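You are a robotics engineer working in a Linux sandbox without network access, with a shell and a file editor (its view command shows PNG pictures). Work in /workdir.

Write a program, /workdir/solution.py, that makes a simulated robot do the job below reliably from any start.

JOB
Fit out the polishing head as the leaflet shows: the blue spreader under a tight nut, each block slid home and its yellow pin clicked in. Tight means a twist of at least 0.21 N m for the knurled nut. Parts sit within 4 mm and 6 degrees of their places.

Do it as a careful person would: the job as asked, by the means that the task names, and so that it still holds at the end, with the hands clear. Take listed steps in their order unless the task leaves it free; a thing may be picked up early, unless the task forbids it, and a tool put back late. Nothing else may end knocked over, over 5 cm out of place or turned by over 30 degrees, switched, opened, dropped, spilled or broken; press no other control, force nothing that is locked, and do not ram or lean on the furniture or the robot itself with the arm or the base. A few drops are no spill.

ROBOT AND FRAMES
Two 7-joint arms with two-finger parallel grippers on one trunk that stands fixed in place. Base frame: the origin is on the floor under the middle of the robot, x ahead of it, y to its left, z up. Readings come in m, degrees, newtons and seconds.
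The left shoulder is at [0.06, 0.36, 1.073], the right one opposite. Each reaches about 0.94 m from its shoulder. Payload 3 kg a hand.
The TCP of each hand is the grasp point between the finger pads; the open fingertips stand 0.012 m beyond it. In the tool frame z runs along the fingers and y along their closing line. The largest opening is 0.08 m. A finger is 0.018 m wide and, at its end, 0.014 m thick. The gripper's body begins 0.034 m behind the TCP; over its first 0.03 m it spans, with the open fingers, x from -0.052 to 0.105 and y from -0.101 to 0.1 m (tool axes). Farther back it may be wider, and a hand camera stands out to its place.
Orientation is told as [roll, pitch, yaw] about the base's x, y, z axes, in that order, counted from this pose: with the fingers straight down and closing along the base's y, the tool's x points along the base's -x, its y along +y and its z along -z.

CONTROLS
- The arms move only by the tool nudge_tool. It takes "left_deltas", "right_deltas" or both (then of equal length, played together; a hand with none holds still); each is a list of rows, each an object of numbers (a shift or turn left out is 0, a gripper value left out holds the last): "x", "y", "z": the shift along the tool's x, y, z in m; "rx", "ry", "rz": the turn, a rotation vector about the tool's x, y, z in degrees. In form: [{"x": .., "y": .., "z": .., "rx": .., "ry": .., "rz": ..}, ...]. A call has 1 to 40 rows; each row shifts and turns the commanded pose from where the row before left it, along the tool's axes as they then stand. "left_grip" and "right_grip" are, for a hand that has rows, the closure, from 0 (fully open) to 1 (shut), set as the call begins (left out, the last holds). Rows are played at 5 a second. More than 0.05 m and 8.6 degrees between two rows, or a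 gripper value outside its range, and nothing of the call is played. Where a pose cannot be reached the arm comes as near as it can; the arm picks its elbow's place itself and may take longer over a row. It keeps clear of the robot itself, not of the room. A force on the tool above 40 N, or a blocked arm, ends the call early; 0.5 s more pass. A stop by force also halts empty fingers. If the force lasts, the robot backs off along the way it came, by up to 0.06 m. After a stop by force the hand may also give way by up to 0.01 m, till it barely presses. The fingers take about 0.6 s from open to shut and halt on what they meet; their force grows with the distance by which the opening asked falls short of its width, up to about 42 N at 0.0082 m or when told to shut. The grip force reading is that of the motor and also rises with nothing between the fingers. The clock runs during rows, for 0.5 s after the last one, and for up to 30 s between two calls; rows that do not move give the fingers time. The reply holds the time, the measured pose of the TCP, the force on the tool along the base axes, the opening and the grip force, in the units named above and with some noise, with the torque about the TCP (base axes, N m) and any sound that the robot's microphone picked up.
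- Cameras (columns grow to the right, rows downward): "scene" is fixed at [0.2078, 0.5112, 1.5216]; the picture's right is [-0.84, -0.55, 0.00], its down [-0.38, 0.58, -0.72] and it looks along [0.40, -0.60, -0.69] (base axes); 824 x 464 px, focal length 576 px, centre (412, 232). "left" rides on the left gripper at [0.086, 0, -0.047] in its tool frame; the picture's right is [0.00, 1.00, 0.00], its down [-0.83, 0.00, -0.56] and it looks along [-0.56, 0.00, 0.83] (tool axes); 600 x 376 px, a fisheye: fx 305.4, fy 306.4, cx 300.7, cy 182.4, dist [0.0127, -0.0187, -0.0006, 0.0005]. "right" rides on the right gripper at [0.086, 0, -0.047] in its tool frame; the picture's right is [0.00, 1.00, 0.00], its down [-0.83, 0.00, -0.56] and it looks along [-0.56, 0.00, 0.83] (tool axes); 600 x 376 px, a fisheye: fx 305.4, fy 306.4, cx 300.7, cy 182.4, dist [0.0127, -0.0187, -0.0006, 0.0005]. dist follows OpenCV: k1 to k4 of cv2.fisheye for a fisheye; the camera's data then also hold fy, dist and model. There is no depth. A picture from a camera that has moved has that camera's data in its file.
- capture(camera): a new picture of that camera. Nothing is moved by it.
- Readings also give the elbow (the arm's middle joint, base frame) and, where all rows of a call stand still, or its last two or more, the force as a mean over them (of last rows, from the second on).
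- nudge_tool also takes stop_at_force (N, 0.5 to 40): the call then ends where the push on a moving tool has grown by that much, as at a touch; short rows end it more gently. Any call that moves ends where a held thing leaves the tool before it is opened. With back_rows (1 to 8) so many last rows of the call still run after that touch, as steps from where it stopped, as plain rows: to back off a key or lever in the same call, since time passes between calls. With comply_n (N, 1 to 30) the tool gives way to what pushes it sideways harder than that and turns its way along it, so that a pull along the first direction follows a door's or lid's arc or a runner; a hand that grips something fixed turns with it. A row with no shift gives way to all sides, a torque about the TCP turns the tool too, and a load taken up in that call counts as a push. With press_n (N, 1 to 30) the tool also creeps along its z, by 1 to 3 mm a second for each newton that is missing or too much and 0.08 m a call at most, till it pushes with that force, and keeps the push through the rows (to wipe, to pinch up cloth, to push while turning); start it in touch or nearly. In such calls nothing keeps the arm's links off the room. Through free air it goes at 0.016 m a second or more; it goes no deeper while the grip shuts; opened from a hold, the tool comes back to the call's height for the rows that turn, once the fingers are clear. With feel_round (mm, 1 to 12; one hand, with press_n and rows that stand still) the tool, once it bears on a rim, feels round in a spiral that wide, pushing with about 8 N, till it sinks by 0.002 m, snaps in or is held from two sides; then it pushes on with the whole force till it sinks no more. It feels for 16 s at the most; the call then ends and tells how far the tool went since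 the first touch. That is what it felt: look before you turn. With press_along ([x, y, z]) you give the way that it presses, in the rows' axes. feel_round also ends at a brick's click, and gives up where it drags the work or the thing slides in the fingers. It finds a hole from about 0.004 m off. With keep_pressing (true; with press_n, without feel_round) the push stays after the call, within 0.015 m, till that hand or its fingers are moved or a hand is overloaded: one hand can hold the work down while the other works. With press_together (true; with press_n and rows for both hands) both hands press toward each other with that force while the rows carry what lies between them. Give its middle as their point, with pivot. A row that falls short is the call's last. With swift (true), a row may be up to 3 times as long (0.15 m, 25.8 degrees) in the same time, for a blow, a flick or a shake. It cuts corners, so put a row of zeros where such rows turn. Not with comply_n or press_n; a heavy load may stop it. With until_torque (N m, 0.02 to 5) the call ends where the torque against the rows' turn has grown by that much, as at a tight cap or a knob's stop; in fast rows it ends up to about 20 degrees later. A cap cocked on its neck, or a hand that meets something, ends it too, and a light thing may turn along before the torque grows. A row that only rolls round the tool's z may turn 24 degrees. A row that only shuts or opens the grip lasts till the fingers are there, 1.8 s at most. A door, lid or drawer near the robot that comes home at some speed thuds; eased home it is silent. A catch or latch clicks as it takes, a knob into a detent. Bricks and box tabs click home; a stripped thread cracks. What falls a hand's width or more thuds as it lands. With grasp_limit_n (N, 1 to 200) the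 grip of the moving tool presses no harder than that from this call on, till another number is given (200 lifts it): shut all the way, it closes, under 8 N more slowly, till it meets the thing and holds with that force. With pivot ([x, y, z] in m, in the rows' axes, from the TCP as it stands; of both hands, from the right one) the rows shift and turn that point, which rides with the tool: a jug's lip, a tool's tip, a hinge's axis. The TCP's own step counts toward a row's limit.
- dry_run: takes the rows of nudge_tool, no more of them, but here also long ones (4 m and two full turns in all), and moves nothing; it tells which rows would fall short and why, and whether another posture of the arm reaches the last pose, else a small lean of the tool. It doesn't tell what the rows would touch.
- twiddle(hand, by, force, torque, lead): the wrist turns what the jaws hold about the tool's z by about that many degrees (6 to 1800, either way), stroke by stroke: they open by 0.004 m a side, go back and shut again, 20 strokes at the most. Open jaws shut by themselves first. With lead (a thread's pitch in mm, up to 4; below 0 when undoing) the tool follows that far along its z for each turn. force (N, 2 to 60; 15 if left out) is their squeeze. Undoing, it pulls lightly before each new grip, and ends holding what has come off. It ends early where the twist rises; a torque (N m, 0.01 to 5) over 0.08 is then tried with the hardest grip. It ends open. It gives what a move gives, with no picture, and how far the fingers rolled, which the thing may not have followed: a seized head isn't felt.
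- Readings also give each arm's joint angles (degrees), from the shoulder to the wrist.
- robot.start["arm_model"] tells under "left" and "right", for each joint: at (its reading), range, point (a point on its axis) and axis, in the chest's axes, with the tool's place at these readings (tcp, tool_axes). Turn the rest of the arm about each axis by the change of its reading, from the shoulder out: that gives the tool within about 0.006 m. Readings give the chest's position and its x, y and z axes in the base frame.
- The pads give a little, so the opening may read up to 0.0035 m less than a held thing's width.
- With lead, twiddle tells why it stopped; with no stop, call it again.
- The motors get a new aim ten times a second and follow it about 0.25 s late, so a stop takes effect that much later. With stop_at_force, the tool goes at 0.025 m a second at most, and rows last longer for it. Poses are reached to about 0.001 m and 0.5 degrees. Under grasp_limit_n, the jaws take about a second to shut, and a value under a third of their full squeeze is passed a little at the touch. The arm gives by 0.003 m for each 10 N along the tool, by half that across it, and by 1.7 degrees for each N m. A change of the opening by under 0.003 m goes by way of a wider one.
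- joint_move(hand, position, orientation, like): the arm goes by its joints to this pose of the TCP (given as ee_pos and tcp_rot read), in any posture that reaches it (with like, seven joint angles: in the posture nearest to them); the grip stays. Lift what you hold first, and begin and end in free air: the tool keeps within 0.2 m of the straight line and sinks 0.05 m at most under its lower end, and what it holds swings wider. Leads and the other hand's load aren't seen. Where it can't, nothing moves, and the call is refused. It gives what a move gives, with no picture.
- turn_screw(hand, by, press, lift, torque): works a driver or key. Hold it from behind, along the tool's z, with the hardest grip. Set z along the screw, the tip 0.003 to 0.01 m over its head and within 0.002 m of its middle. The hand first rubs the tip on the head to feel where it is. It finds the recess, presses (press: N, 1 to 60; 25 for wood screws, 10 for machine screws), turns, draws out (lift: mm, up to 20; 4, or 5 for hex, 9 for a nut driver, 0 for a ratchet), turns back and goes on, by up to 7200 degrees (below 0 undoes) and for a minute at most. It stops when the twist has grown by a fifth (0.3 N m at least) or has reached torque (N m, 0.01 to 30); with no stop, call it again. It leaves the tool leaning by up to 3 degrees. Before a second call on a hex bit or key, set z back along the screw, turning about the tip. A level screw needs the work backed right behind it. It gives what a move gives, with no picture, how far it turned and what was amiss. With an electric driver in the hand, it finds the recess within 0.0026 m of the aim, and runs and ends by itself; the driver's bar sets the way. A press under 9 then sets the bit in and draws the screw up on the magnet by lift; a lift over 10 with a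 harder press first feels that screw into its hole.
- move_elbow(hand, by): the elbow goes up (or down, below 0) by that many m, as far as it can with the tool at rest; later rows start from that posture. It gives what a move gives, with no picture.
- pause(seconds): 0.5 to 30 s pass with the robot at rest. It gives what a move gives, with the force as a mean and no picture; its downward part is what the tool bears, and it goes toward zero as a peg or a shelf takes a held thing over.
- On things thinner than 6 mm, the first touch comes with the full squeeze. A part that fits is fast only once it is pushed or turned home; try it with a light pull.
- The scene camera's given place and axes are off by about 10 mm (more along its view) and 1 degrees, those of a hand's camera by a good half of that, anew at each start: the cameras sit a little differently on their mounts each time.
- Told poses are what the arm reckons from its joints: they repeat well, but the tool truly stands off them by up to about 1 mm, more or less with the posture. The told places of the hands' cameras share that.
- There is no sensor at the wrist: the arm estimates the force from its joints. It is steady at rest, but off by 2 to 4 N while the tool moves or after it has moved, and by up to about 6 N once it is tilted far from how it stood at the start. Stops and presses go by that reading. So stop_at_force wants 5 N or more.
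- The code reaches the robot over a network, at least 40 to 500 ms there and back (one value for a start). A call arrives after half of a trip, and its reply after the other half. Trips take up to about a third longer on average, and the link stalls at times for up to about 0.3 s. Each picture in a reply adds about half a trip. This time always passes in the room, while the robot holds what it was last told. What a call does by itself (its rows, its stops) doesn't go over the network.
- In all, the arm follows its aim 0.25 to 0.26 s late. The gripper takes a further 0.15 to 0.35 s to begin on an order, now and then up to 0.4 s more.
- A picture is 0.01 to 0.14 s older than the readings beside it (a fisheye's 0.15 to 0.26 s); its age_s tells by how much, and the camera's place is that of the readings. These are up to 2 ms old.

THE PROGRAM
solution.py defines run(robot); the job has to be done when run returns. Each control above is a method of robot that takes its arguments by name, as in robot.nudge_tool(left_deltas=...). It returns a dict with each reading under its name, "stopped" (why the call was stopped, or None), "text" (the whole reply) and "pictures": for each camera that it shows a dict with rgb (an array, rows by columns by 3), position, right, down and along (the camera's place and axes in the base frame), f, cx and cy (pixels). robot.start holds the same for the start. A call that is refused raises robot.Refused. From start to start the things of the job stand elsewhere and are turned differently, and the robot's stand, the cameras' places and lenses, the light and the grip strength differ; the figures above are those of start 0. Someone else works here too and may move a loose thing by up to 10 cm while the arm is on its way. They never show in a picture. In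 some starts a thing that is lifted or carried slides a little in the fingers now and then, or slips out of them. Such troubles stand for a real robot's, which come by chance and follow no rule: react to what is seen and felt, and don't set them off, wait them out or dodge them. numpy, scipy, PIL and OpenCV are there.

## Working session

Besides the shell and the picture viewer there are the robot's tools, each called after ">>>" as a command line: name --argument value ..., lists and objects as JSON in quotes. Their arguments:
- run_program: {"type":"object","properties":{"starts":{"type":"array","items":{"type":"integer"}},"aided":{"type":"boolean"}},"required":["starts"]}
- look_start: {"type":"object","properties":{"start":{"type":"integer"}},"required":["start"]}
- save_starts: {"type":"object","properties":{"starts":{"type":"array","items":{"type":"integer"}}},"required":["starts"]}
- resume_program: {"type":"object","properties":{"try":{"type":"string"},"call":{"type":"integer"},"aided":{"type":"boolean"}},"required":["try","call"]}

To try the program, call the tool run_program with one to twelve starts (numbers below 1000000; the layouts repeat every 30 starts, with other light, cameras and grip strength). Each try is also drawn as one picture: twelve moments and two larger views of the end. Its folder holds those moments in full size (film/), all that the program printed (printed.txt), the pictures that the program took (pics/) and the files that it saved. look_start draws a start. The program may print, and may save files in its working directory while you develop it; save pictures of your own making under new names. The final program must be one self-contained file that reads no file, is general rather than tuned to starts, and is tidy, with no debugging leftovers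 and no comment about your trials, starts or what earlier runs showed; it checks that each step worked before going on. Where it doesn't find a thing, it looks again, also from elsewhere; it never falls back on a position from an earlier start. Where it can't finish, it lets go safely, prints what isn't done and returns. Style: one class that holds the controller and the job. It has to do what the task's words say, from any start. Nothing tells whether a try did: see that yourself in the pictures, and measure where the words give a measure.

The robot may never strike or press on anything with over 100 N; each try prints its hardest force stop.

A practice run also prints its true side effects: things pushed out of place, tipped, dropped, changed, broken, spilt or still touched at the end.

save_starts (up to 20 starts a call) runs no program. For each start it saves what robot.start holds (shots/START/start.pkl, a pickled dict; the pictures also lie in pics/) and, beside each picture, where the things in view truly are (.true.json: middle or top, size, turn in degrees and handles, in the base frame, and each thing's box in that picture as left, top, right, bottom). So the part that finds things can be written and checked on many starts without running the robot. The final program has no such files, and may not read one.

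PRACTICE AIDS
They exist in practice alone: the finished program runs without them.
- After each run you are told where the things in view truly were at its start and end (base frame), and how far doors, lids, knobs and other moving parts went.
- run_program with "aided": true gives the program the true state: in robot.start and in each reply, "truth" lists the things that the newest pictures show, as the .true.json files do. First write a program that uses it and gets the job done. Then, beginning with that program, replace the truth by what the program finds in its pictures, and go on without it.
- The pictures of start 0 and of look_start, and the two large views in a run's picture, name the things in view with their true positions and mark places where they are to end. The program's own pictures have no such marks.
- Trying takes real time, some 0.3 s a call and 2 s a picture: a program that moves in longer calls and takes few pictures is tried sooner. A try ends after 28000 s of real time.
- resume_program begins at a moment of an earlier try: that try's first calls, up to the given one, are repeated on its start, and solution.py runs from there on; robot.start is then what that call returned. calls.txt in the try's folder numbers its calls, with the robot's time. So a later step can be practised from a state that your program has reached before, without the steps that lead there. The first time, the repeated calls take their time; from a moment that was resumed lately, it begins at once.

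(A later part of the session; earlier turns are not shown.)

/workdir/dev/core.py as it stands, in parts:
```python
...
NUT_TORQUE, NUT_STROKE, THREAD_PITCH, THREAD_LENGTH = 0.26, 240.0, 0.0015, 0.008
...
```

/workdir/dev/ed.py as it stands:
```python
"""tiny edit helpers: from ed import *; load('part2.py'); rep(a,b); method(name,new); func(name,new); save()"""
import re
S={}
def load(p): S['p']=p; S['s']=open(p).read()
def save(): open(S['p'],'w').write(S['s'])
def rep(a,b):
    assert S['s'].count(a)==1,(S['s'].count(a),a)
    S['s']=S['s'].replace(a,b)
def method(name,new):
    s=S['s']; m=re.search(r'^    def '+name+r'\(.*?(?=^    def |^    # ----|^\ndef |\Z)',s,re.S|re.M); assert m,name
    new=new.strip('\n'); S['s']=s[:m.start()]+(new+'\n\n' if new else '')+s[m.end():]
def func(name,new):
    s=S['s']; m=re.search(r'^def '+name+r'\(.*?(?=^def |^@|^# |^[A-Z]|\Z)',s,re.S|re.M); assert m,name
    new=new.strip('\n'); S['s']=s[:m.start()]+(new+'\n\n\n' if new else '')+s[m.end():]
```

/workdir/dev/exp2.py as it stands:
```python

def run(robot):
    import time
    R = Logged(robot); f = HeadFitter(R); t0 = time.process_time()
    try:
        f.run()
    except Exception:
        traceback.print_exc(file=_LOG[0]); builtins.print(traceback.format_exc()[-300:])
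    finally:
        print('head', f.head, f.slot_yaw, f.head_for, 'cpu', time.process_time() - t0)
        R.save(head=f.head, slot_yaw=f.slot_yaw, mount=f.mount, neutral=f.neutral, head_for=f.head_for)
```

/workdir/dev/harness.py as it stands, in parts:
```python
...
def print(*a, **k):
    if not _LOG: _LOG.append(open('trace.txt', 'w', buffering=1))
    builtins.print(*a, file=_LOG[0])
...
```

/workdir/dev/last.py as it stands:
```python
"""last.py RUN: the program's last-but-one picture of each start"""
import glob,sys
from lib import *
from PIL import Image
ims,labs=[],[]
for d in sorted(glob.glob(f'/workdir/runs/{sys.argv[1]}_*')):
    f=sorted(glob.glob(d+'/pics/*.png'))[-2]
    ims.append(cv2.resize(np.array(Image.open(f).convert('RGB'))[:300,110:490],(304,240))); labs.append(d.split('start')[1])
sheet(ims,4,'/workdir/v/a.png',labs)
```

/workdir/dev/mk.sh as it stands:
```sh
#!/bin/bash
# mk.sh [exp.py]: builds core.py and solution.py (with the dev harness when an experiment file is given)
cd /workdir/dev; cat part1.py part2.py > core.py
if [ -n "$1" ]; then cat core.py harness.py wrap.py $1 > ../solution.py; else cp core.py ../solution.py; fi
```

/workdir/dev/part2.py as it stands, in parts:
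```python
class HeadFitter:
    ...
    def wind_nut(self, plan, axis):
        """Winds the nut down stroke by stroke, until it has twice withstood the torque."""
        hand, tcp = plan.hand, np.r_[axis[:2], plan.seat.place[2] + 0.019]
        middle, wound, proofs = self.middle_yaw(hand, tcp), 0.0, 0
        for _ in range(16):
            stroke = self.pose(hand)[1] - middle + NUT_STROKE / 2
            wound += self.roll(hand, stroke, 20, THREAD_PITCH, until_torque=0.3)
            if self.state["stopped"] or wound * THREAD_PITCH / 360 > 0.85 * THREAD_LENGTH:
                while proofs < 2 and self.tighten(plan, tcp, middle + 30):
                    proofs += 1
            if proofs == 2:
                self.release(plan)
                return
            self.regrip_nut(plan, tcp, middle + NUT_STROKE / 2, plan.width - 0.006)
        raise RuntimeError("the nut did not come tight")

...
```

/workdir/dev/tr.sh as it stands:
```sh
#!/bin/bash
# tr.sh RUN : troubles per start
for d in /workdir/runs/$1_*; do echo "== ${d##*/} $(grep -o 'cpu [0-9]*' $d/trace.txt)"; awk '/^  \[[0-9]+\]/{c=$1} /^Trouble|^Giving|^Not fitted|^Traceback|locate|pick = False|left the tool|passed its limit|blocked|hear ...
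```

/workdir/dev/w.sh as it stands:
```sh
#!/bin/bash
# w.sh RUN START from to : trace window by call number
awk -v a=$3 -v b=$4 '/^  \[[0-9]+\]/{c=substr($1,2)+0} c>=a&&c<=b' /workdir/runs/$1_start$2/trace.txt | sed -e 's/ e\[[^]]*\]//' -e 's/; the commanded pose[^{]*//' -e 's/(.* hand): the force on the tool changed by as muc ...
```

```bash
cd /workdir/dev; ./tr.sh 029 | cut -c1-110; python3 t46.py 029 | grep -vc CLICK; python3 t46.py 029 | grep -v CLICK | head;  python3 last.py 029; for d in ../runs/029*; do tail -2 $d/trace.txt | head -1; done | sort | uniq -c; python3 t60.py 028 029
```

```text
== 029_start308 cpu 12
    [136] < pick = False
== 029_start309 cpu 16
== 029_start310 cpu 12
== 029_start311 cpu 26
    [77] STOP:stopped in row 10 (right hand): the held thing left the tool; the commanded pose is now the meas
    [77] Trouble: the right arm was stopped: stopped in row 10 (right hand): the held thing left the tool; the
    [91]     locate <spreader@[ 0.7209 -0.1323  0.7729] y-1.4 t0 s0.85>
    [127]     locate <spreader@[0.616  0.024  0.7199] y-0.8 t0 s0.93>
    [150] STOP:stopped in row 8 (right hand): the held thing left the tool; the commanded pose is now the meas
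== 029_start312 cpu 12
== 029_start313 cpu 23
    [98] STOP:stopped in row 7 (right hand): the held thing left the tool; the commanded pose is now the measu
    [98] Trouble: the right arm was stopped: stopped in row 7 (right hand): the held thing left the tool; the 
    [114]     locate <nut@[0.6956 0.1164 0.7199] y0.0 t0 s0.96>
== 029_start314 cpu 10
== 029_start316 cpu 25
    [101] STOP:stopped in row 8 (right hand): the held thing left the tool; the commanded pose is now the meas
    [101] Trouble: the right arm was stopped: stopped in row 8 (right hand): the held thing left the tool; the
    [117]     locate <nut@[0.6755 0.0542 0.7198] y0.0 t0 s0.97>
    [122] < pick = False
    [136]     locate <nut@[0.5888 0.0243 0.7198] y0.0 t0 s0.97>
== 029_start317 cpu 11
== 029_start318 cpu 11
    [132] < pick = False
== 029_start319 cpu 27
    [53] STOP:stopped in row 8 (right hand): the held thing left the tool; the commanded pose is now the measu
    [53] Trouble: the right arm was stopped: stopped in row 8 (right hand): the held thing left the tool; the 
    [69]     locate <spreader@[0.7142 0.1963 0.7195] y4.7 t0 s0.94>
    [178] STOP:stopped in row 7 (right hand): the held thing left the tool; the commanded pose is now the meas
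    [178] Trouble: the right arm was stopped: stopped in row 7 (right hand): the held thing left the tool; the
    [194]     locate <block@[0.6886 0.0736 0.7195] y170.7 t0 s0.97>
    [316]     locate <block@[ 0.5979 -0.0042  0.7195] y-0.2 t0 s0.90>
== 029_start320 cpu 13
0
     12 The polishing head is fitted out.
block 106 dxy q50,90,99,max [0.4 0.7 1.1 2.8] dz [-1.2 -0.9  0.4  1.7  4.5] s1 [0.82 0.93 1.  ] s2 [0.47 0.57 0.88]
    028_start301 tilt 0.0 [2.76 4.5  1.1  0.82 0.83]
nut 35 dxy q50,90,99,max [0.2 0.5 0.7 0.8] dz [-0.7 -0.7  0.   0.7  0.7] s1 [0.98 1.   1.  ] s2 [0.84 0.98 1.  ]
spreader 29 dxy q50,90,99,max [0.6 1.  1.2 1.3] dz [-2.2 -1.5  1.1  2.7  2.7] s1 [0.84 0.86 0.89] s2 [0.6  0.83 0.91]
    029_start319 tilt 0.0 [0.32 2.7  0.1  0.89 0.94]
    029_start319 tilt 0.0 [0.41 2.7  0.6  0.88 0.93]
pin 96 dxy q50,90,99,max [2.  4.6 5.6 5.8] dz [-10.6 -10.2  -3.3  -0.3  -0.1] s1 [0.8  0.85 0.99] s2 [0.54 0.58 0.82]
```

View /workdir/v/a.png

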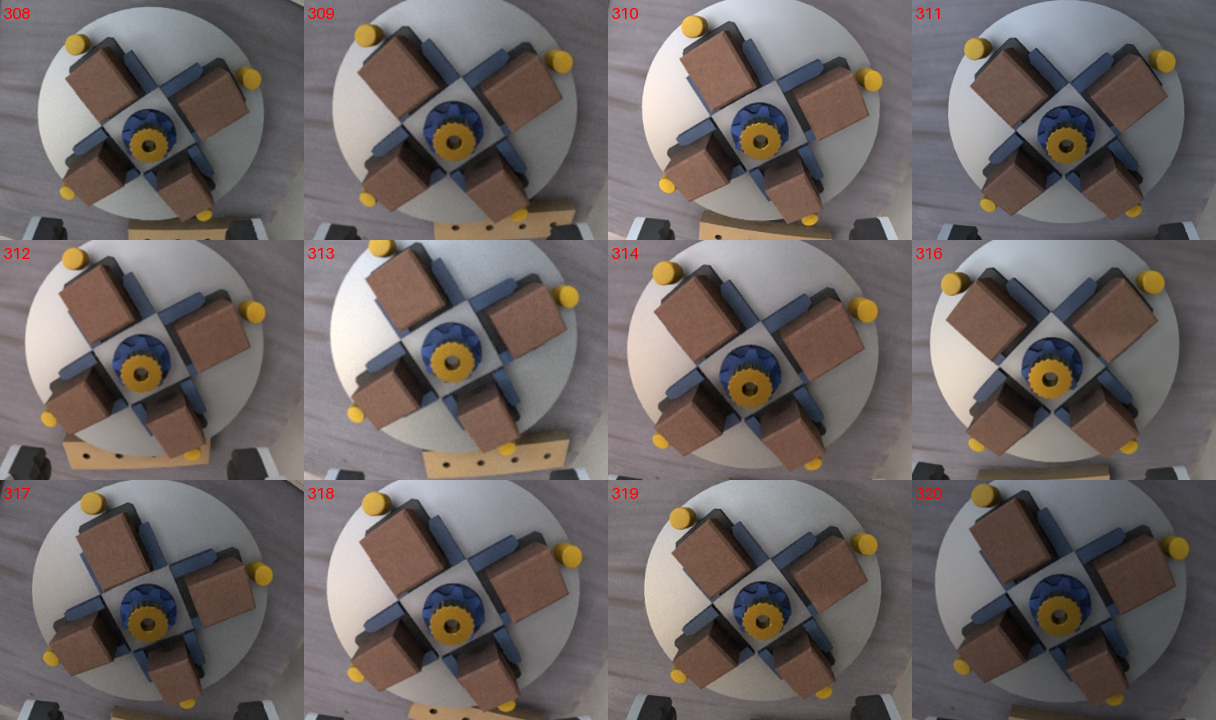

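```bash
cd /workdir/dev; ./w.sh 029 311 141 158 230 | grep -v pause; cat ../runs/029_start311/printed.txt | tail; cat ../runs/029_start311/calls.txt | tail -3
```

```text
  [141] r {2 grasp_limit_n: 200.0 grip: 1.0} t247.6 [0.6151 0.0228 0.7344] [0.3 0.3 44.2] F[0.5 -1.7 0.9] Tz-0.03 w0.044 q[24 52 12 93 -15 37 -1]  
  [143] pic#34 right
    sag 0.0006
  [144] r {7} t251.0 [0.6153 0.0233 0.7576] [-0.2 0.6 44.2] F[1.1 2.0 -1.4] Tz-0.23 w0.044 q[24 49 12 94 -15 39 -1]  
< pick = True
> fit_spreader <spreader@[0.6157 0.0236 0.721 ] y-1 t0 right lean0 off[0.    0.    0.014] turnNone way0 sw0.000 w0.046 cost7 yaws 44>45 seat [ 0.7952 -0.1745  0.7689] t0.0 final=True>
  [145] r {11} t253.8 [0.7954 -0.1746 0.8155] [-0.1 -0.3 45.2] F[0.6 -1.6 -0.1] Tz-0.07 w0.044 q[7 57 10 69 -11 55 -26]  
  [147] pic#35 right
    sag 0.0006
  [148] r {4 stop_at_force: 10.0} t256.7 [0.7949 -0.1755 0.804] [0.2 0.1 45.1] F[1.4 0.6 0.1] Tz0.1 w0.0434 q[7 58 10 68 -11 54 -26]  
  [149] r {2 stop_at_force: 10.0} t257.7 [0.7947 -0.1752 0.8035] [0.2 0.1 45.1] F[1.1 0.2 0.1] Tz0.01 w0.0434 q[7 58 10 68 -11 54 -26]  
< bring = ([ 0.7946 -0.1752  0.7823] 45.0807 0.0000)
  [150] r {10 stop_at_force: 6.0} t259.8 [0.7947 -0.1746 0.7906] [-0.2 0.0 45.2] F[1.7 1.1 1.3] Tz0.02 w0.0094 q[8 60 10 68 -11 53 -26] STOP:row 8 (right hand): the held thing left the tool
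  [151] r {2 grip: 0.35} t261.2 [0.7948 -0.1747 0.7893] [-0.2 0.0 45.2] F[-0.1 0.3 0.3] Tz-0.14 w0.0524 q[8 60 10 68 -11 53 -26]  
  [152] r {5} t262.9 [0.795 -0.1745 0.8301] [-0.2 0.0 45.2] F[-0.4 -0.9 -0.2] Tz0.0 w0.0524 q[7 56 10 69 -11 56 -26]  
  [154] pic#36 right
    measure <seat spreader [ 0.7959 -0.1741  0.7689] s0.89>
< is_seated = True
> pick <nut@[ 0.6932 -0.2869  0.7199] y0 t0 right lean0 off[0.    0.    0.016] turnNone way0 sw0.000 w0.03 cost3 yaws 5>180 seat [ 0.7952 -0.1745  0.7779] t0.0 final=True>
  [155] r {10 grip: 0.475} t267.0 [0.6928 -0.2866 0.7862] [0.1 0.2 5.0] F[1.1 0.1 0.3] Tz-0.05 w0.0424 q[4 40 3 106 -3 35 4]  
  [157] pic#37 right
    measure <nut@[ 0.6928 -0.2871  0.7199] y0.0 t0 s1.00>
  [158] r {2} t269.7 [0.6932 -0.287 0.7708] [0.2 0.0 5.0] F[1.1 -0.5 1.0] Tz0.08 w0.0424 q[4 42 3 106 -3 33 4]  
429 752.4 s capture
430 754.7 s nudge_tool
431 757.8 s joint_move
```

```bash
cd /workdir/dev; cat > t67.py <<'EOF'
import re,glob,sys
for d in sorted(sum((glob.glob(f'/workdir/runs/{r}_*') for r in sys.argv[1:]),[])):
    L=open(d+'/trace.txt').read().split('\n'); out=[]
    for i,l in enumerate(L):
        if l.startswith('< tighten = True'):
            tz=[float(re.search(r'Tz(\S+)',x).group(1)) for x in L[i-3:i]]
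            out.append(f'{tz[0]:+.2f}>{tz[1]:+.2f}>{tz[2]:+.2f}')
    print(d[-3:],*out,'crack' if 'crack' in '\n'.join(L) else '')
EOF
python3 t67.py 028 029; grep -B4 -m1 '< tighten = True' ../runs/029_start311/trace.txt | cut -c1-330
```

```text
289 -0.08>-0.25>+0.59 +0.16>-0.20>+0.11 
297 +0.09>+0.03>+0.26 -0.01>-0.15>+0.27 
298 -0.04>+0.13>+0.03 -0.12>-0.12>+0.22 
299 +0.12>-0.02>+0.24 +0.07>+0.07>+0.35 
300 -0.02>-0.20>+0.40 -0.01>-0.04>+0.32 
301 +0.31>+0.12>+0.35 +0.24>+0.03>+0.43 
302 -0.03>-0.04>+0.52 +0.16>-0.50>-0.04 
303 +0.06>-0.09>+0.08 -0.27>+0.01>+0.22 
304 +0.02>+0.10>+0.47 +0.03>-0.16>+0.16 
305 +0.14>-0.09>+0.29 +0.09>+0.31>+0.40 
306 -0.11>-0.31>+0.24 +0.00>-0.15>+0.33 
307 +0.05>+0.01>+0.09 +0.13>-0.18>+0.16 
308 -0.08>-0.22>+0.51 -0.22>-0.38>+0.38 
309 -0.10>+0.00>+0.20 +0.14>+0.32>+0.25 
310 +0.21>+0.08>+0.18 +0.07>+0.07>+0.18 
311 -0.16>-0.24>+0.37 -0.29>-0.21>+0.25 
312 +0.00>+0.19>+0.06 -0.06>+0.12>+0.14 
313 -0.06>-0.28>+0.50 -0.02>-0.25>+0.71 
314 -0.13>-0.05>+0.33 +0.01>-0.31>+0.37 
316 -0.17>-0.06>+0.52 -0.07>+0.00>+0.26 
317 +0.02>-0.17>-0.03 +0.03>-0.20>+0.30 
318 -0.09>-0.10>-0.02 -0.22>-0.22>+0.10 
319 +0.03>-0.17>+0.57 -0.13>-0.24>+0.24 
320 -0.13>+0.19>+0.01 -0.06>+0.03>-0.03 
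  [210] nudge r {deltas: 3} t377.2 [0.7955, -0.1751, 0.7971] [0.2, 0.0, 89.4] F[0.2, -2.4, -0.8] Tz-0.04 w0.04 q[5, 60, 14, 67, -15, 55, -69] e[0.37, -0.31, 1.16]  
  [211] nudge r {deltas: 2, grip: 1.0} t378.6 [0.7948, -0.1749, 0.7969] [0.2, -0.1, 89.0] F[-3.3, -1.7, 0.1] Tz-0.16 w0.0292 q[5, 60, 14, 68, -15, 55, -68] e[0.37, -0.31, 1.16]  
  [212] nudge r {deltas: 20, until_torque: 0.26} t380.6 [0.7949, -0.1744, 0.7968] [0.0, -0.2, 79.2] F[1.8, 1.0, 0.1] Tz-0.24 w0.0286 q[6, 59, 13, 68, -13, 54, -59] e[0.37, -0.31, 1.16] STOP:stopped in row 5 (right hand): the torque grew by the amount asked; the commanded pose is now the measured one 
  [213] nudge r {deltas: 4} t382.0 [0.795, -0.1747, 0.7968] [0.0, -0.2, 68.4] F[0.2, -0.1, 1.7] Tz0.37 w0.0292 q[7, 59, 11, 68, -11, 54, -49] e[0.37, -0.31, 1.16]  
< tighten = True
```

```bash
cd /workdir/dev; cat > t68.py <<'EOF'
import re,glob,sys,collections
C=collections.Counter(); F=collections.Counter()
for d in sorted(sum((glob.glob(f'/workdir/runs/{r}_*') for r in sys.argv[1:]),[])):
    L=open(d+'/trace.txt').read().split('\n'); s=''
    for l in L:
        m=re.search(r'until_torque: (\S+?)\}',l)
        if m:
            r=re.search(r'STOP:stopped in row (\d+)',l)
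            s+=(' W' if m.group(1)=='0.3' else ' T')+(r.group(1) if r else '-')
    print(d[-3:],s)
EOF
python3 t68.py 028 029
```

```text
289  W- W- W- W- W- W- W- T- W4 T7 T2
297  W- W- W- W- W- W- W- T- W- T7 T7
298  W- W- W- W- W- W- W- T5 T- W3 T4
299  W- W- W- W- W- W- W- T- W- T3 T3
300  W- W- W- W- W- W- W- T- W5 T6 T7
301  W- W- W- W- W- W- W8 T- W10 T7 T7
302  W- W- W- W- W- W- W- T- W6 T9 T- W2 T2
303  W- W- W- W- W- W- W- T- W- T10 T10
304  W- W- W- W- W- W- W- T- W4 T5 T2
305  W- W- W- W- W- W- W- T- W3 T2 T3
306  W- W- W- W- W- W- W- T- W5 T2 T3
307  W- W- W- W- W- W- W- T- W7 T4 T2
308  W- W- W- W- W- W- W- T- W5 T2 T4
309  W- W- W- W- W- W- W- T9 T- W10 T8
310  W- W- W- W- W- W- W- T- W5 T2 T2
311  W- W- W- W- W- W- W- T- W8 T5 T5
312  W- W- W- W- W- W- W- T- W- T6 T6
313  W- W- W- W- W- W- W- W- T- W2 T3 T3
314  W- W- W- W- W- W- W- T- W6 T3 T5
316  W- W- W- W- W- W- W- T- W5 T6 T2
317  W- W- W- W- W- W- W- T- W5 T2 T4
318  W- W- W- W- W- W- W- T- W- T6 T6
319  W- W- W- W- W- W- W- T- W9 T9 T2
320  W- W- W- W- W- W- W- T- W13 T4 T12
```

```bash
cd /workdir/dev; cat > t69.py <<'EOF'
import re,glob,sys
T={289:(22,178),297:(81,-118),298:(145,-50),299:(-81,-72),300:(-10,148),301:(168,-59),302:(-152,156),303:(109,-102),304:(115,-86),305:(99,-104),306:(122,-76),307:(100,8),308:(178,-15),309:(-152,-179),310:(-63,-2),311:(-29,154),312:(-47,20),314:(178,-48),317:(-146,-54),318:(-6,104),319:(22,86),320:(73,-124)}
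if len(sys.argv)>2: T=eval(sys.argv[2])
wrap=lambda a:(a+180)%360-180
for d in sorted(glob.glob(f'/workdir/runs/{sys.argv[1]}_*')):
    st=int(d[-3:])
    if st not in T: continue
    nut=T[st][0]; last={}; out=[]; on=False
    for l in open(d+'/trace.txt'):
        if l.startswith('> pick'): on='<nut' in l
        m=re.match(r'  \[\d+\] (nudge|joint) (\w) (\{.*?\}) t\S+ \[.*?\] \[\S+ \S+ (\S+)\].* w(\S+) q',l)
        if not m: continue
        h,yaw,w=m.group(2),float(m.group(4)),float(m.group(5))
        if on and h in last and 0.026<last[h][1]<0.032 and 0.026<w<0.032:
            nut+=yaw-last[h][0]
            u=re.search(r'until_torque: (\S+?)\}',l); r=re.search(r'STOP:stopped in row (\d+)',l)
            if u: out.append((('W' if u.group(1)=='0.3' else 'T')+(r.group(1) if r else '-'),nut))
            elif m.group(3)=='{deltas: 4}': out.append(('+',nut))
        last[h]=(yaw,w)
    # degrees still to go to the true final angle, counted back from the end
    rem=[wrap(out[-1][1]-T[st][1])]
    for a,b in zip(out[-2::-1],out[:0:-1]): rem.insert(0,rem[0]+(a[1]-b[1]+30)%360-30)
    print(st,' '.join(f'{k}:{r:.0f}' for (k,_),r in list(zip(out,rem))[6:]))
EOF
python3 t69.py '02[89]'
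```

```text
289 W-:108 T-:48 W4:4 T7:-10 +:-20 T2:-21 +:-32
297 W-:447 T-:387 W-:146 T7:130 +:119 T7:103 +:92
298 W-:109 T5:99 +:86 T-:26 W3:-14 T4:-23 +:-34
299 W-:452 T-:392 W-:151 T3:146 +:134 T3:128 +:117
300 W-:92 T-:32 W5:-49 T6:-64 +:-74 T7:-90 +:-101
301 W8:214 T-:154 W10:-6 T7:-21 +:-32 T7:-48 +:-60
302 W-:113 T-:53 W6:-31 T9:-52 +:-63 T-:-122 W2:-147 T2:-147 +:-159
303 W-:473 T-:413 W-:173 T10:151 +:139 T10:116 +:104
304 W-:113 T-:53 W4:1 T5:-13 +:-24 T2:-25 +:-36
305 W-:106 T-:46 W3:13 T2:12 +:1 T3:-3 +:-14
306 W-:127 T-:67 W5:2 T2:1 +:-11 T3:-12 +:-24
307 W-:106 T-:46 W7:-53 T4:-61 +:-73 T2:-74 +:-85
308 W-:110 T-:50 W5:-13 T2:-14 +:-25 T4:-30 +:-40
309 W-:464 T9:441 +:429 T-:369 W10:198 T8:181 +:169
310 W-:100 T-:40 W5:-14 T2:-15 +:-26 T2:-26 +:-38
311 W-:107 T-:47 W8:-87 T5:-97 +:-108 T5:-118 +:-129
312 W-:467 T-:408 W-:168 T6:156 +:144 T6:134 +:122
314 W-:133 T-:73 W6:2 T3:-4 +:-15 T5:-23 +:-35
317 W-:100 T-:40 W5:-17 T2:-19 +:-30 T4:-38 +:-49
318 W-:467 T-:407 W-:168 T6:156 +:145 T6:132 +:120
319 W-:201 T-:141 W9:3 T9:-17 +:-28 T2:-29 +:-40
320 W-:438 T-:378 W13:137 T4:132 +:121 T12:89 +:78
```

```bash
cd /workdir/dev; cat > e2.py <<'EOF'
import sys; sys.path.insert(0,'/workdir/dev')
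from ed import *
load('part2.py')
rep('until it has twice withstood the torque.','until it has withstood the torque three times.')
rep('> 0.85 * THREAD_LENGTH','> 0.95 * THREAD_LENGTH')
rep('while proofs < 2 and','while proofs < 3 and')
rep('if proofs == 2:','if proofs == 3:')
save()
EOF
python3 e2.py; ./mk.sh exp2.py
```

```text
(no output)
```

>>> run_program --starts '[321,322,323,324,325,326,328,329,331,333,343,345]'

```text
start 321: the program ran to its end; ended at 629 s after 379 calls; force stops 0; side effects: none; picture: runs/030_start321/film.png
truly, at the start (base frame, m): water spreader middle [0.741, 0.032, 0.724], turned 96.0 degrees; abrasive block middle [0.691, -0.226, 0.738], turned 97.0 degrees; abrasive block middle [0.638, -0.033, 0.738], turned 111.0 degrees; abrasive block middle [0.621, 0.101, 0.738], turned -17.0 degrees; abrasive block middle [0.688, 0.201, 0.738], turned 68.0 degrees; knurled nut middle [0.735, 0.114, 0.728], turned 142.0 degrees; locking pin middle [0.599, -0.149, 0.747], turned -97.0 degrees; locking pin middle [0.594, -0.188, 0.747], turned -97.0 degrees; locking pin middle [0.59, -0.228, 0.747], turned -97.0 degrees; locking pin middle [0.585, -0.268, 0.747], turned -97.0 degrees; pin rack middle [0.592, -0.208, 0.731], turned -97.0 degrees
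truly, at the end (base frame, m): abrasive block middle [0.755, -0.084, 0.782], turned 135.0 degrees; abrasive block middle [0.836, -0.085, 0.782], turned -135.0 degrees; abrasive block middle [0.836, -0.165, 0.782], turned -45.0 degrees; abrasive block middle [0.755, -0.166, 0.782], turned -135.0 degrees; knurled nut middle [0.795, -0.125, 0.786], turned -58.0 degrees; locking pin middle [0.861, -0.059, 0.769], turned 88.0 degrees; locking pin middle [0.729, -0.058, 0.769], turned -174.0 degrees; locking pin middle [0.729, -0.191, 0.769], turned -57.0 degrees; locking pin middle [0.862, -0.192, 0.769], turned 8.0 degrees; pin rack middle [0.592, -0.208, 0.731], turned -97.0 degrees

start 322: the program ran to its end; ended at 595 s after 352 calls; force stops 0; side effects: none; picture: runs/030_start322/film.png
truly, at the start (base frame, m): water spreader middle [0.573, -0.219, 0.724], turned 82.0 degrees; abrasive block middle [0.534, 0.358, 0.738], turned 120.0 degrees; abrasive block middle [0.515, -0.003, 0.738], turned -95.0 degrees; abrasive block middle [0.513, 0.133, 0.738], turned -167.0 degrees; abrasive block middle [0.672, 0.05, 0.738], turned 7.0 degrees; knurled nut middle [0.603, 0.253, 0.728], turned 148.0 degrees; locking pin middle [0.443, -0.117, 0.747], turned -86.0 degrees; locking pin middle [0.446, -0.157, 0.747], turned -86.0 degrees; locking pin middle [0.449, -0.197, 0.747], turned -86.0 degrees; locking pin middle [0.451, -0.237, 0.747], turned -86.0 degrees; laid stone strip middle [0.703, 0.152, 0.728], turned 44.0 degrees; laid stone strip middle [0.727, 0.151, 0.728], turned 44.0 degrees; laid stone strip middle [0.716, 0.204, 0.728], turned -46.0 degrees; laid stone strip middle [0.751, 0.151, 0.728], turned 44.0 degrees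; laid stone strip middle [0.74, 0.203, 0.728], turned -46.0 degrees; laid stone strip middle [0.774, 0.15, 0.728], turned 44.0 degrees
truly, at the end (base frame, m): water spreader middle [0.645, -0.074, 0.773], turned 90.0 degrees; abrasive block middle [0.605, -0.034, 0.782], turned 135.0 degrees; abrasive block middle [0.686, -0.115, 0.782], turned -45.0 degrees; abrasive block middle [0.685, -0.034, 0.782], turned 45.0 degrees; abrasive block middle [0.605, -0.116, 0.782], turned 45.0 degrees; knurled nut middle [0.645, -0.075, 0.786], turned -143.0 degrees; locking pin middle [0.712, -0.008, 0.769], turned 98.0 degrees; locking pin middle [0.711, -0.142, 0.769], turned 8.0 degrees; locking pin middle [0.578, -0.008, 0.769], turned -175.0 degrees; locking pin middle [0.579, -0.142, 0.769], turned -60.0 degrees; pin rack middle [0.447, -0.177, 0.731], turned -86.0 degrees

start 323: the program ran to its end; ended at 665 s after 370 calls; force stops 0; side effects: none; picture: runs/030_start323/film.png
truly, at the start (base frame, m): water spreader middle [0.771, 0.295, 0.724], turned -33.0 degrees; abrasive block middle [0.613, 0.012, 0.738], turned 17.0 degrees; abrasive block middle [0.598, 0.234, 0.738], turned -16.0 degrees; abrasive block middle [0.724, 0.146, 0.738], turned 82.0 degrees; abrasive block middle [0.688, 0.299, 0.738], turned 46.0 degrees; knurled nut middle [0.704, 0.216, 0.728], turned 144.0 degrees; locking pin middle [0.623, -0.1, 0.747], turned -96.0 degrees; locking pin middle [0.619, -0.14, 0.747], turned -96.0 degrees; locking pin middle [0.615, -0.18, 0.747], turned -96.0 degrees; locking pin middle [0.611, -0.22, 0.747], turned -96.0 degrees; pin rack middle [0.617, -0.16, 0.731], turned -96.0 degrees; laid stone strip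 middle [0.858, 0.362, 0.728], turned 44.0 degrees; laid stone strip middle [0.855, 0.257, 0.728], turned 44.0 degrees; laid stone strip middle [0.868, 0.309, 0.728], turned -46.0 degrees; laid stone strip middle [0.871, 0.414, 0.728], turned -46.0 degrees; laid stone strip middle [0.881, 0.362, 0.728], turned 44.0 degrees
truly, at the end (base frame, m): water spreader middle [0.795, -0.076, 0.773], turned 180.0 degrees; abrasive block middle [0.835, -0.116, 0.782], turned 135.0 degrees; abrasive block middle [0.836, -0.035, 0.782], turned 45.0 degrees; abrasive block middle [0.754, -0.115, 0.782], turned -135.0 degrees; abrasive block middle [0.754, -0.035, 0.782], turned 135.0 degrees; knurled nut middle [0.795, -0.075, 0.786], turned -59.0 degrees; locking pin middle [0.861, -0.008, 0.77], turned 90.0 degrees; locking pin middle [0.728, -0.009, 0.769], turned -176.0 degrees; locking pin middle [0.728, -0.142, 0.769], turned -64.0 degrees; locking pin middle [0.861, -0.141, 0.77], turned 17.0 degrees; pin rack middle [0.617, -0.16, 0.731], turned -96.0 degrees

start 324: the program ran to its end; ended at 670 s after 342 calls; force stops 0; side effects: none; picture: runs/030_start324/film.png
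truly, at the start (base frame, m): water spreader middle [0.734, 0.004, 0.724], turned -130.0 degrees; abrasive block middle [0.531, -0.014, 0.738], turned 44.0 degrees; abrasive block middle [0.612, 0.092, 0.738], turned -91.0 degrees; abrasive block middle [0.508, 0.204, 0.738], turned 22.0 degrees; abrasive block middle [0.591, 0.201, 0.738], turned -73.0 degrees; knurled nut middle [0.618, 0.021, 0.728], turned -84.0 degrees; locking pin middle [0.575, -0.1, 0.747], turned -80.0 degrees; locking pin middle [0.582, -0.139, 0.747], turned -80.0 degrees; locking pin middle [0.589, -0.178, 0.747], turned -80.0 degrees; locking pin middle [0.596, -0.218, 0.747], turned -80.0 degrees; pin rack middle [0.586, -0.159, 0.731], turned -80.0 degrees; laid stone strip middle [0.755, 0.207, 0.728], turned 44.0 degrees; laid stone strip middle [0.758, 0.312, 0.728], turned 44.0 degrees; laid stone strip middle [0.768, 0.259, 0.728], turned -46.0 degrees; laid stone strip middle [0.779, 0.207, 0.728], turned 44.0 degrees; laid stone strip middle [0.766, 0.154, 0.728], turned -46.0 degrees
truly, at the end (base frame, m): water spreader middle [0.695, -0.124, 0.773], turned 0.0 degrees; abrasive block middle [0.736, -0.084, 0.782], turned -135.0 degrees; abrasive block middle [0.655, -0.084, 0.782], turned 135.0 degrees; abrasive block middle [0.736, -0.166, 0.782], turned 135.0 degrees; abrasive block middle [0.654, -0.166, 0.782], turned -135.0 degrees; knurled nut middle [0.695, -0.125, 0.786], turned 60.0 degrees; locking pin middle [0.762, -0.192, 0.769], turned 76.0 degrees; locking pin middle [0.629, -0.191, 0.769], turned -55.0 degrees; locking pin middle [0.629, -0.058, 0.769], turned -145.0 degrees; locking pin middle [0.761, -0.059, 0.769], turned 91.0 degrees; pin rack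 middle [0.586, -0.159, 0.731], turned -80.0 degrees

start 325: the program ran to its end; ended at 719 s after 373 calls; force stops 0; side effects: none; picture: runs/030_start325/film.png
truly, at the start (base frame, m): water spreader middle [0.635, 0.215, 0.724], turned 163.0 degrees; abrasive block middle [0.732, 0.03, 0.738], turned 107.0 degrees; abrasive block middle [0.605, 0.086, 0.738], turned -94.0 degrees; abrasive block middle [0.679, 0.296, 0.738], turned 10.0 degrees; abrasive block middle [0.763, 0.183, 0.738], turned -132.0 degrees; knurled nut middle [0.67, 0.143, 0.728], turned 52.0 degrees; locking pin middle [0.675, -0.135, 0.747], turned -112.0 degrees; locking pin middle [0.66, -0.172, 0.747], turned -112.0 degrees; locking pin middle [0.645, -0.209, 0.747], turned -112.0 degrees; locking pin middle [0.63, -0.246, 0.747], turned -112.0 degrees; pin rack middle [0.652, -0.19, 0.731], turned -112.0 degrees; laid stone strip middle [0.858, 0.312, 0.728], turned 44.0 degrees; laid stone strip middle [0.855, 0.207, 0.728], turned 44.0 degrees; laid stone strip middle [0.868, 0.259, 0.728], turned -46.0 degrees; laid stone strip middle [0.881, 0.312, 0.728], turned 44.0 degrees; laid stone strip middle [0.871, 0.364, 0.728], turned -46.0 degrees
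truly, at the end (base frame, m): water spreader middle [0.794, -0.125, 0.773], turned 90.0 degrees; abrasive block middle [0.835, -0.166, 0.782], turned -45.0 degrees; abrasive block middle [0.836, -0.085, 0.782], turned -135.0 degrees; abrasive block middle [0.754, -0.085, 0.782], turned 135.0 degrees; abrasive block middle [0.754, -0.166, 0.782], turned -136.0 degrees; knurled nut middle [0.795, -0.125, 0.786], turned -153.0 degrees; locking pin middle [0.728, -0.192, 0.769], turned -77.0 degrees; locking pin middle [0.728, -0.059, 0.769], turned -177.0 degrees; locking pin middle [0.861, -0.192, 0.769], turned 3.0 degrees; locking pin middle [0.862, -0.058, 0.77], turned 89.0 degrees; pin rack middle [0.652, -0.191, 0.731], turned -112.0 degrees

start 326: the program ran to its end; ended at 667 s after 408 calls; force stops 0; side effects: none; picture: runs/030_start326/film.png
truly, at the start (base frame, m): water spreader middle [0.72, 0.291, 0.724], turned 34.0 degrees; abrasive block middle [0.608, -0.049, 0.738], turned -61.0 degrees; abrasive block middle [0.608, 0.064, 0.738], turned -35.0 degrees; abrasive block middle [0.624, 0.197, 0.738], turned -62.0 degrees; abrasive block middle [0.693, 0.117, 0.738], turned -175.0 degrees; knurled nut middle [0.825, -0.002, 0.728], turned 166.0 degrees; locking pin middle [0.59, -0.128, 0.747], turned -89.0 degrees; locking pin middle [0.591, -0.168, 0.747], turned -89.0 degrees; locking pin middle [0.591, -0.208, 0.747], turned -89.0 degrees; locking pin middle [0.592, -0.248, 0.747], turned -89.0 degrees; pin rack middle [0.591, -0.188, 0.731], turned -89.0 degrees; laid stone strip middle [0.855, 0.207, 0.728], turned 44.0 degrees; laid stone strip middle [0.868, 0.259, 0.728], turned -46.0 degrees; laid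 stone strip middle [0.866, 0.154, 0.728], turned -46.0 degrees; laid stone strip middle [0.858, 0.312, 0.728], turned 44.0 degrees; laid stone strip middle [0.853, 0.102, 0.728], turned 44.0 degrees
truly, at the end (base frame, m): water spreader middle [0.795, -0.125, 0.773], turned -45.0 degrees; abrasive block middle [0.835, -0.166, 0.782], turned -45.0 degrees; abrasive block middle [0.836, -0.084, 0.782], turned -135.0 degrees; abrasive block middle [0.754, -0.166, 0.782], turned 45.0 degrees; abrasive block middle [0.754, -0.084, 0.782], turned -45.0 degrees; knurled nut middle [0.795, -0.125, 0.786], turned -31.0 degrees; locking pin middle [0.861, -0.058, 0.769], turned 89.0 degrees; locking pin middle [0.729, -0.059, 0.769], turned -175.0 degrees; locking pin middle [0.728, -0.191, 0.769], turned -63.0 degrees; locking pin middle [0.861, -0.192, 0.769], turned 5.0 degrees; pin rack middle [0.591, -0.188, 0.731], turned -89.0 degrees

start 328: the program ran to its end; ended at 711 s after 416 calls; force stops 0; side effects: none; picture: runs/030_start328/film.png
truly, at the start (base frame, m): water spreader middle [0.789, -0.012, 0.724], turned 42.0 degrees; abrasive block middle [0.585, -0.2, 0.738], turned 22.0 degrees; abrasive block middle [0.484, 0.257, 0.738], turned -98.0 degrees; abrasive block middle [0.505, 0.107, 0.738], turned -111.0 degrees; abrasive block middle [0.636, 0.182, 0.738], turned -102.0 degrees; knurled nut middle [0.553, -0.023, 0.728], turned 145.0 degrees; locking pin middle [0.497, -0.141, 0.747], turned -88.0 degrees; locking pin middle [0.498, -0.181, 0.747], turned -88.0 degrees; locking pin middle [0.5, -0.221, 0.747], turned -88.0 degrees; locking pin middle [0.501, -0.261, 0.747], turned -88.0 degrees; laid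 stone strip middle [0.755, 0.207, 0.728], turned 44.0 degrees; laid stone strip middle [0.766, 0.154, 0.728], turned -46.0 degrees; laid stone strip middle [0.779, 0.207, 0.728], turned 44.0 degrees; laid stone strip middle [0.768, 0.259, 0.728], turned -46.0 degrees; laid stone strip middle [0.753, 0.102, 0.728], turned 44.0 degrees; laid stone strip middle [0.79, 0.154, 0.728], turned -46.0 degrees
truly, at the end (base frame, m): water spreader middle [0.696, -0.125, 0.773], turned -135.0 degrees; abrasive block middle [0.736, -0.085, 0.782], turned -135.0 degrees; abrasive block middle [0.654, -0.084, 0.782], turned 135.0 degrees; abrasive block middle [0.735, -0.166, 0.782], turned -45.0 degrees; abrasive block middle [0.655, -0.166, 0.782], turned 45.0 degrees; knurled nut middle [0.695, -0.125, 0.786], turned -50.0 degrees; locking pin middle [0.761, -0.059, 0.769], turned 87.0 degrees; locking pin middle [0.761, -0.191, 0.769], turned 6.0 degrees; locking pin middle [0.628, -0.058, 0.769], turned -176.0 degrees; locking pin middle [0.629, -0.191, 0.769], turned -57.0 degrees; pin rack middle [0.5, -0.202, 0.731], turned -88.0 degrees

start 329: the program ran to its end; ended at 785 s after 389 calls; force stops 0; side effects: none; picture: runs/030_start329/film.png
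truly, at the start (base frame, m): water spreader middle [0.747, 0.102, 0.724], turned 121.0 degrees; abrasive block middle [0.615, 0.04, 0.738], turned 10.0 degrees; abrasive block middle [0.625, 0.14, 0.738], turned -46.0 degrees; abrasive block middle [0.742, 0.252, 0.738], turned 99.0 degrees; abrasive block middle [0.715, 0.347, 0.738], turned 109.0 degrees; knurled nut middle [0.626, 0.311, 0.728], turned -81.0 degrees; locking pin middle [0.607, -0.059, 0.747], turned -95.0 degrees; locking pin middle [0.604, -0.099, 0.747], turned -95.0 degrees; locking pin middle [0.6, -0.139, 0.747], turned -95.0 degrees; locking pin middle [0.597, -0.179, 0.747], turned -95.0 degrees; pin rack middle [0.602, -0.119, 0.731], turned -95.0 degrees
truly, at the end (base frame, m): water spreader middle [0.796, -0.025, 0.773], turned -90.0 degrees; abrasive block middle [0.835, 0.016, 0.782], turned -135.0 degrees; abrasive block middle [0.836, -0.066, 0.782], turned -45.0 degrees; abrasive block middle [0.755, -0.066, 0.782], turned -135.0 degrees; abrasive block middle [0.755, 0.016, 0.782], turned 135.0 degrees; knurled nut middle [0.795, -0.025, 0.786], turned -70.0 degrees; locking pin middle [0.862, 0.042, 0.769], turned 74.0 degrees; locking pin middle [0.729, 0.041, 0.769], turned -99.0 degrees; locking pin middle [0.729, -0.091, 0.769], turned -65.0 degrees

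start 331: the program ran to its end; ended at 754 s after 439 calls; force stops 0; side effects: none; picture: runs/030_start331/film.png
truly, at the start (base frame, m): water spreader middle [0.679, 0.221, 0.724], turned -12.0 degrees; abrasive block middle [0.644, -0.011, 0.738], turned -11.0 degrees; abrasive block middle [0.744, 0.071, 0.738], turned 19.0 degrees; abrasive block middle [0.598, 0.203, 0.738], turned -27.0 degrees; abrasive block middle [0.772, 0.157, 0.741], turned 141.0 degrees; knurled nut middle [0.773, 0.27, 0.728], turned 168.0 degrees; locking pin middle [0.627, -0.144, 0.747], turned -80.0 degrees; locking pin middle [0.634, -0.184, 0.747], turned -80.0 degrees; locking pin middle [0.641, -0.223, 0.747], turned -80.0 degrees; locking pin middle [0.649, -0.262, 0.747], turned -80.0 degrees; pin rack middle [0.638, -0.203, 0.731], turned -80.0 degrees; laid stone strip middle [0.858, 0.312, 0.728], turned 44.0 degrees; laid stone strip middle [0.855, 0.207, 0.728], turned 44.0 degrees; laid stone strip middle [0.868, 0.259, 0.728], turned -46.0 degrees
truly, at the end (base frame, m): water spreader middle [0.795, -0.125, 0.773], turned -45.0 degrees; abrasive block middle [0.835, -0.166, 0.782], turned 135.0 degrees; abrasive block middle [0.755, -0.084, 0.782], turned 135.0 degrees; abrasive block middle [0.836, -0.085, 0.782], turned 45.0 degrees; abrasive block middle [0.754, -0.166, 0.782], turned -135.0 degrees; knurled nut middle [0.795, -0.125, 0.786], turned -63.0 degrees; locking pin middle [0.728, -0.058, 0.769], turned -177.0 degrees; locking pin middle [0.729, -0.192, 0.769], turned -58.0 degrees; locking pin middle [0.861, -0.192, 0.769], turned 5.0 degrees; locking pin middle [0.861, -0.059, 0.77], turned 95.0 degrees; pin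 rack middle [0.638, -0.203, 0.731], turned -80.0 degrees

start 333: the program ran to its end; ended at 580 s after 348 calls; force stops 0; side effects: none; picture: runs/030_start333/film.png
truly, at the start (base frame, m): water spreader middle [0.712, -0.1, 0.724], turned 25.0 degrees; abrasive block middle [0.662, -0.18, 0.738], turned -28.0 degrees; abrasive block middle [0.605, -0.042, 0.738], turned 0.0 degrees; abrasive block middle [0.621, 0.074, 0.738], turned 58.0 degrees; abrasive block middle [0.726, 0.143, 0.738], turned 31.0 degrees; knurled nut middle [0.731, 0.052, 0.728], turned 109.0 degrees; locking pin middle [0.647, -0.259, 0.747], turned -97.0 degrees; locking pin middle [0.642, -0.298, 0.747], turned -97.0 degrees; locking pin middle [0.637, -0.338, 0.747], turned -97.0 degrees; locking pin middle [0.632, -0.378, 0.747], turned -97.0 degrees; pin rack middle [0.639, -0.318, 0.731], turned -97.0 degrees
truly, at the end (base frame, m): water spreader middle [0.796, -0.225, 0.773], turned 134.0 degrees; abrasive block middle [0.754, -0.184, 0.782], turned -45.0 degrees; abrasive block middle [0.836, -0.266, 0.782], turned 135.0 degrees; abrasive block middle [0.836, -0.185, 0.782], turned -135.0 degrees; abrasive block middle [0.755, -0.266, 0.782], turned -135.0 degrees; knurled nut middle [0.795, -0.225, 0.786], turned -102.0 degrees; locking pin middle [0.862, -0.159, 0.769], turned 88.0 degrees; locking pin middle [0.729, -0.159, 0.769], turned -173.0 degrees; locking pin middle [0.729, -0.292, 0.769], turned -55.0 degrees; locking pin middle [0.861, -0.292, 0.769], turned 5.0 degrees; pin rack middle [0.639, -0.319, 0.731], turned -97.0 degrees

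start 343: the program ran to its end; ended at 680 s after 385 calls; force stops 0; side effects: none; picture: runs/030_start343/film.png
truly, at the start (base frame, m): water spreader middle [0.721, 0.112, 0.724], turned -103.0 degrees; abrasive block middle [0.626, 0.045, 0.738], turned -123.0 degrees; abrasive block middle [0.607, 0.162, 0.738], turned 22.0 degrees; abrasive block middle [0.6, 0.25, 0.738], turned 108.0 degrees; abrasive block middle [0.743, 0.295, 0.738], turned 132.0 degrees; knurled nut middle [0.682, 0.373, 0.728], turned 169.0 degrees; locking pin middle [0.654, -0.053, 0.747], turned -71.0 degrees; locking pin middle [0.667, -0.091, 0.747], turned -71.0 degrees; locking pin middle [0.68, -0.129, 0.747], turned -71.0 degrees; locking pin middle [0.693, -0.167, 0.747], turned -71.0 degrees; pin rack middle [0.674, -0.11, 0.731], turned -71.0 degrees; laid stone strip middle [0.853, 0.202, 0.728], turned 44.0 degrees; laid stone strip middle [0.855, 0.307, 0.728], turned 44.0 degrees; laid stone strip middle [0.866, 0.254, 0.728], turned -46.0 degrees
truly, at the end (base frame, m): water spreader middle [0.796, -0.025, 0.773], turned -45.0 degrees; abrasive block middle [0.835, -0.066, 0.782], turned 135.0 degrees; abrasive block middle [0.755, 0.016, 0.782], turned -45.0 degrees; abrasive block middle [0.836, 0.016, 0.782], turned -135.0 degrees; abrasive block middle [0.754, -0.066, 0.782], turned -135.0 degrees; knurled nut middle [0.795, -0.025, 0.786], turned 164.0 degrees; locking pin middle [0.861, 0.041, 0.769], turned -104.0 degrees; locking pin middle [0.728, 0.041, 0.769], turned -75.0 degrees; locking pin middle [0.729, -0.092, 0.769], turned -72.0 degrees; locking pin middle [0.862, -0.092, 0.77], turned 25.0 degrees

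start 345: the program ran to its end; ended at 621 s after 381 calls; force stops 0; side effects: none; picture: runs/030_start345/film.png
truly, at the start (base frame, m): water spreader middle [0.535, 0.029, 0.724], turned -124.0 degrees; abrasive block middle [0.347, -0.166, 0.738], turned -75.0 degrees; abrasive block middle [0.327, 0.198, 0.738], turned 69.0 degrees; abrasive block middle [0.247, 0.249, 0.738], turned 114.0 degrees; abrasive block middle [0.28, 0.014, 0.738], turned 24.0 degrees; knurled nut middle [0.355, 0.285, 0.728], turned 37.0 degrees; locking pin middle [0.255, -0.075, 0.747], turned -99.0 degrees; locking pin middle [0.249, -0.114, 0.747], turned -99.0 degrees; locking pin middle [0.242, -0.154, 0.747], turned -99.0 degrees; locking pin middle [0.236, -0.193, 0.747], turned -99.0 degrees; laid stone strip middle [0.503, 0.152, 0.728], turned 44.0 degrees; laid stone strip middle [0.527, 0.151, 0.728], turned 44.0 degrees; laid stone strip middle [0.551, 0.151, 0.728], turned 44.0 degrees; laid stone strip middle [0.516, 0.204, 0.728], turned -46.0 degrees; laid stone strip middle [0.54, 0.204, 0.728], turned -46.0 degrees; laid stone strip middle [0.574, 0.15, 0.728], turned 44.0 degrees
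truly, at the end (base frame, m): water spreader middle [0.445, -0.075, 0.773], turned -179.0 degrees; abrasive block middle [0.405, -0.116, 0.782], turned -135.0 degrees; abrasive block middle [0.485, -0.034, 0.782], turned -135.0 degrees; abrasive block middle [0.486, -0.116, 0.782], turned 135.0 degrees; abrasive block middle [0.404, -0.034, 0.782], turned -45.0 degrees; knurled nut middle [0.445, -0.075, 0.786], turned -135.0 degrees; locking pin middle [0.511, -0.141, 0.769], turned -28.0 degrees; locking pin middle [0.511, -0.009, 0.769], turned -165.0 degrees; locking pin middle [0.379, -0.008, 0.769], turned 167.0 degrees; locking pin middle [0.379, -0.141, 0.77], turned -93.0 degrees; broken stone strip middle [0.483, 0.529, 0.724], turned -28.0 degrees; broken stone strip middle [0.511, 0.623, 0.724], turned -98.0 degrees; nail brush middle [0.595, 0.555, 0.737], turned -98.0 degrees; laid stone strip middle [0.521, 0.415, 0.728], turned -46.0 degrees; pin rack middle [0.245, -0.134, 0.731], turned -99.0 degrees; laid stone strip middle [0.544, 0.414, 0.728], turned -46.0 degrees
```

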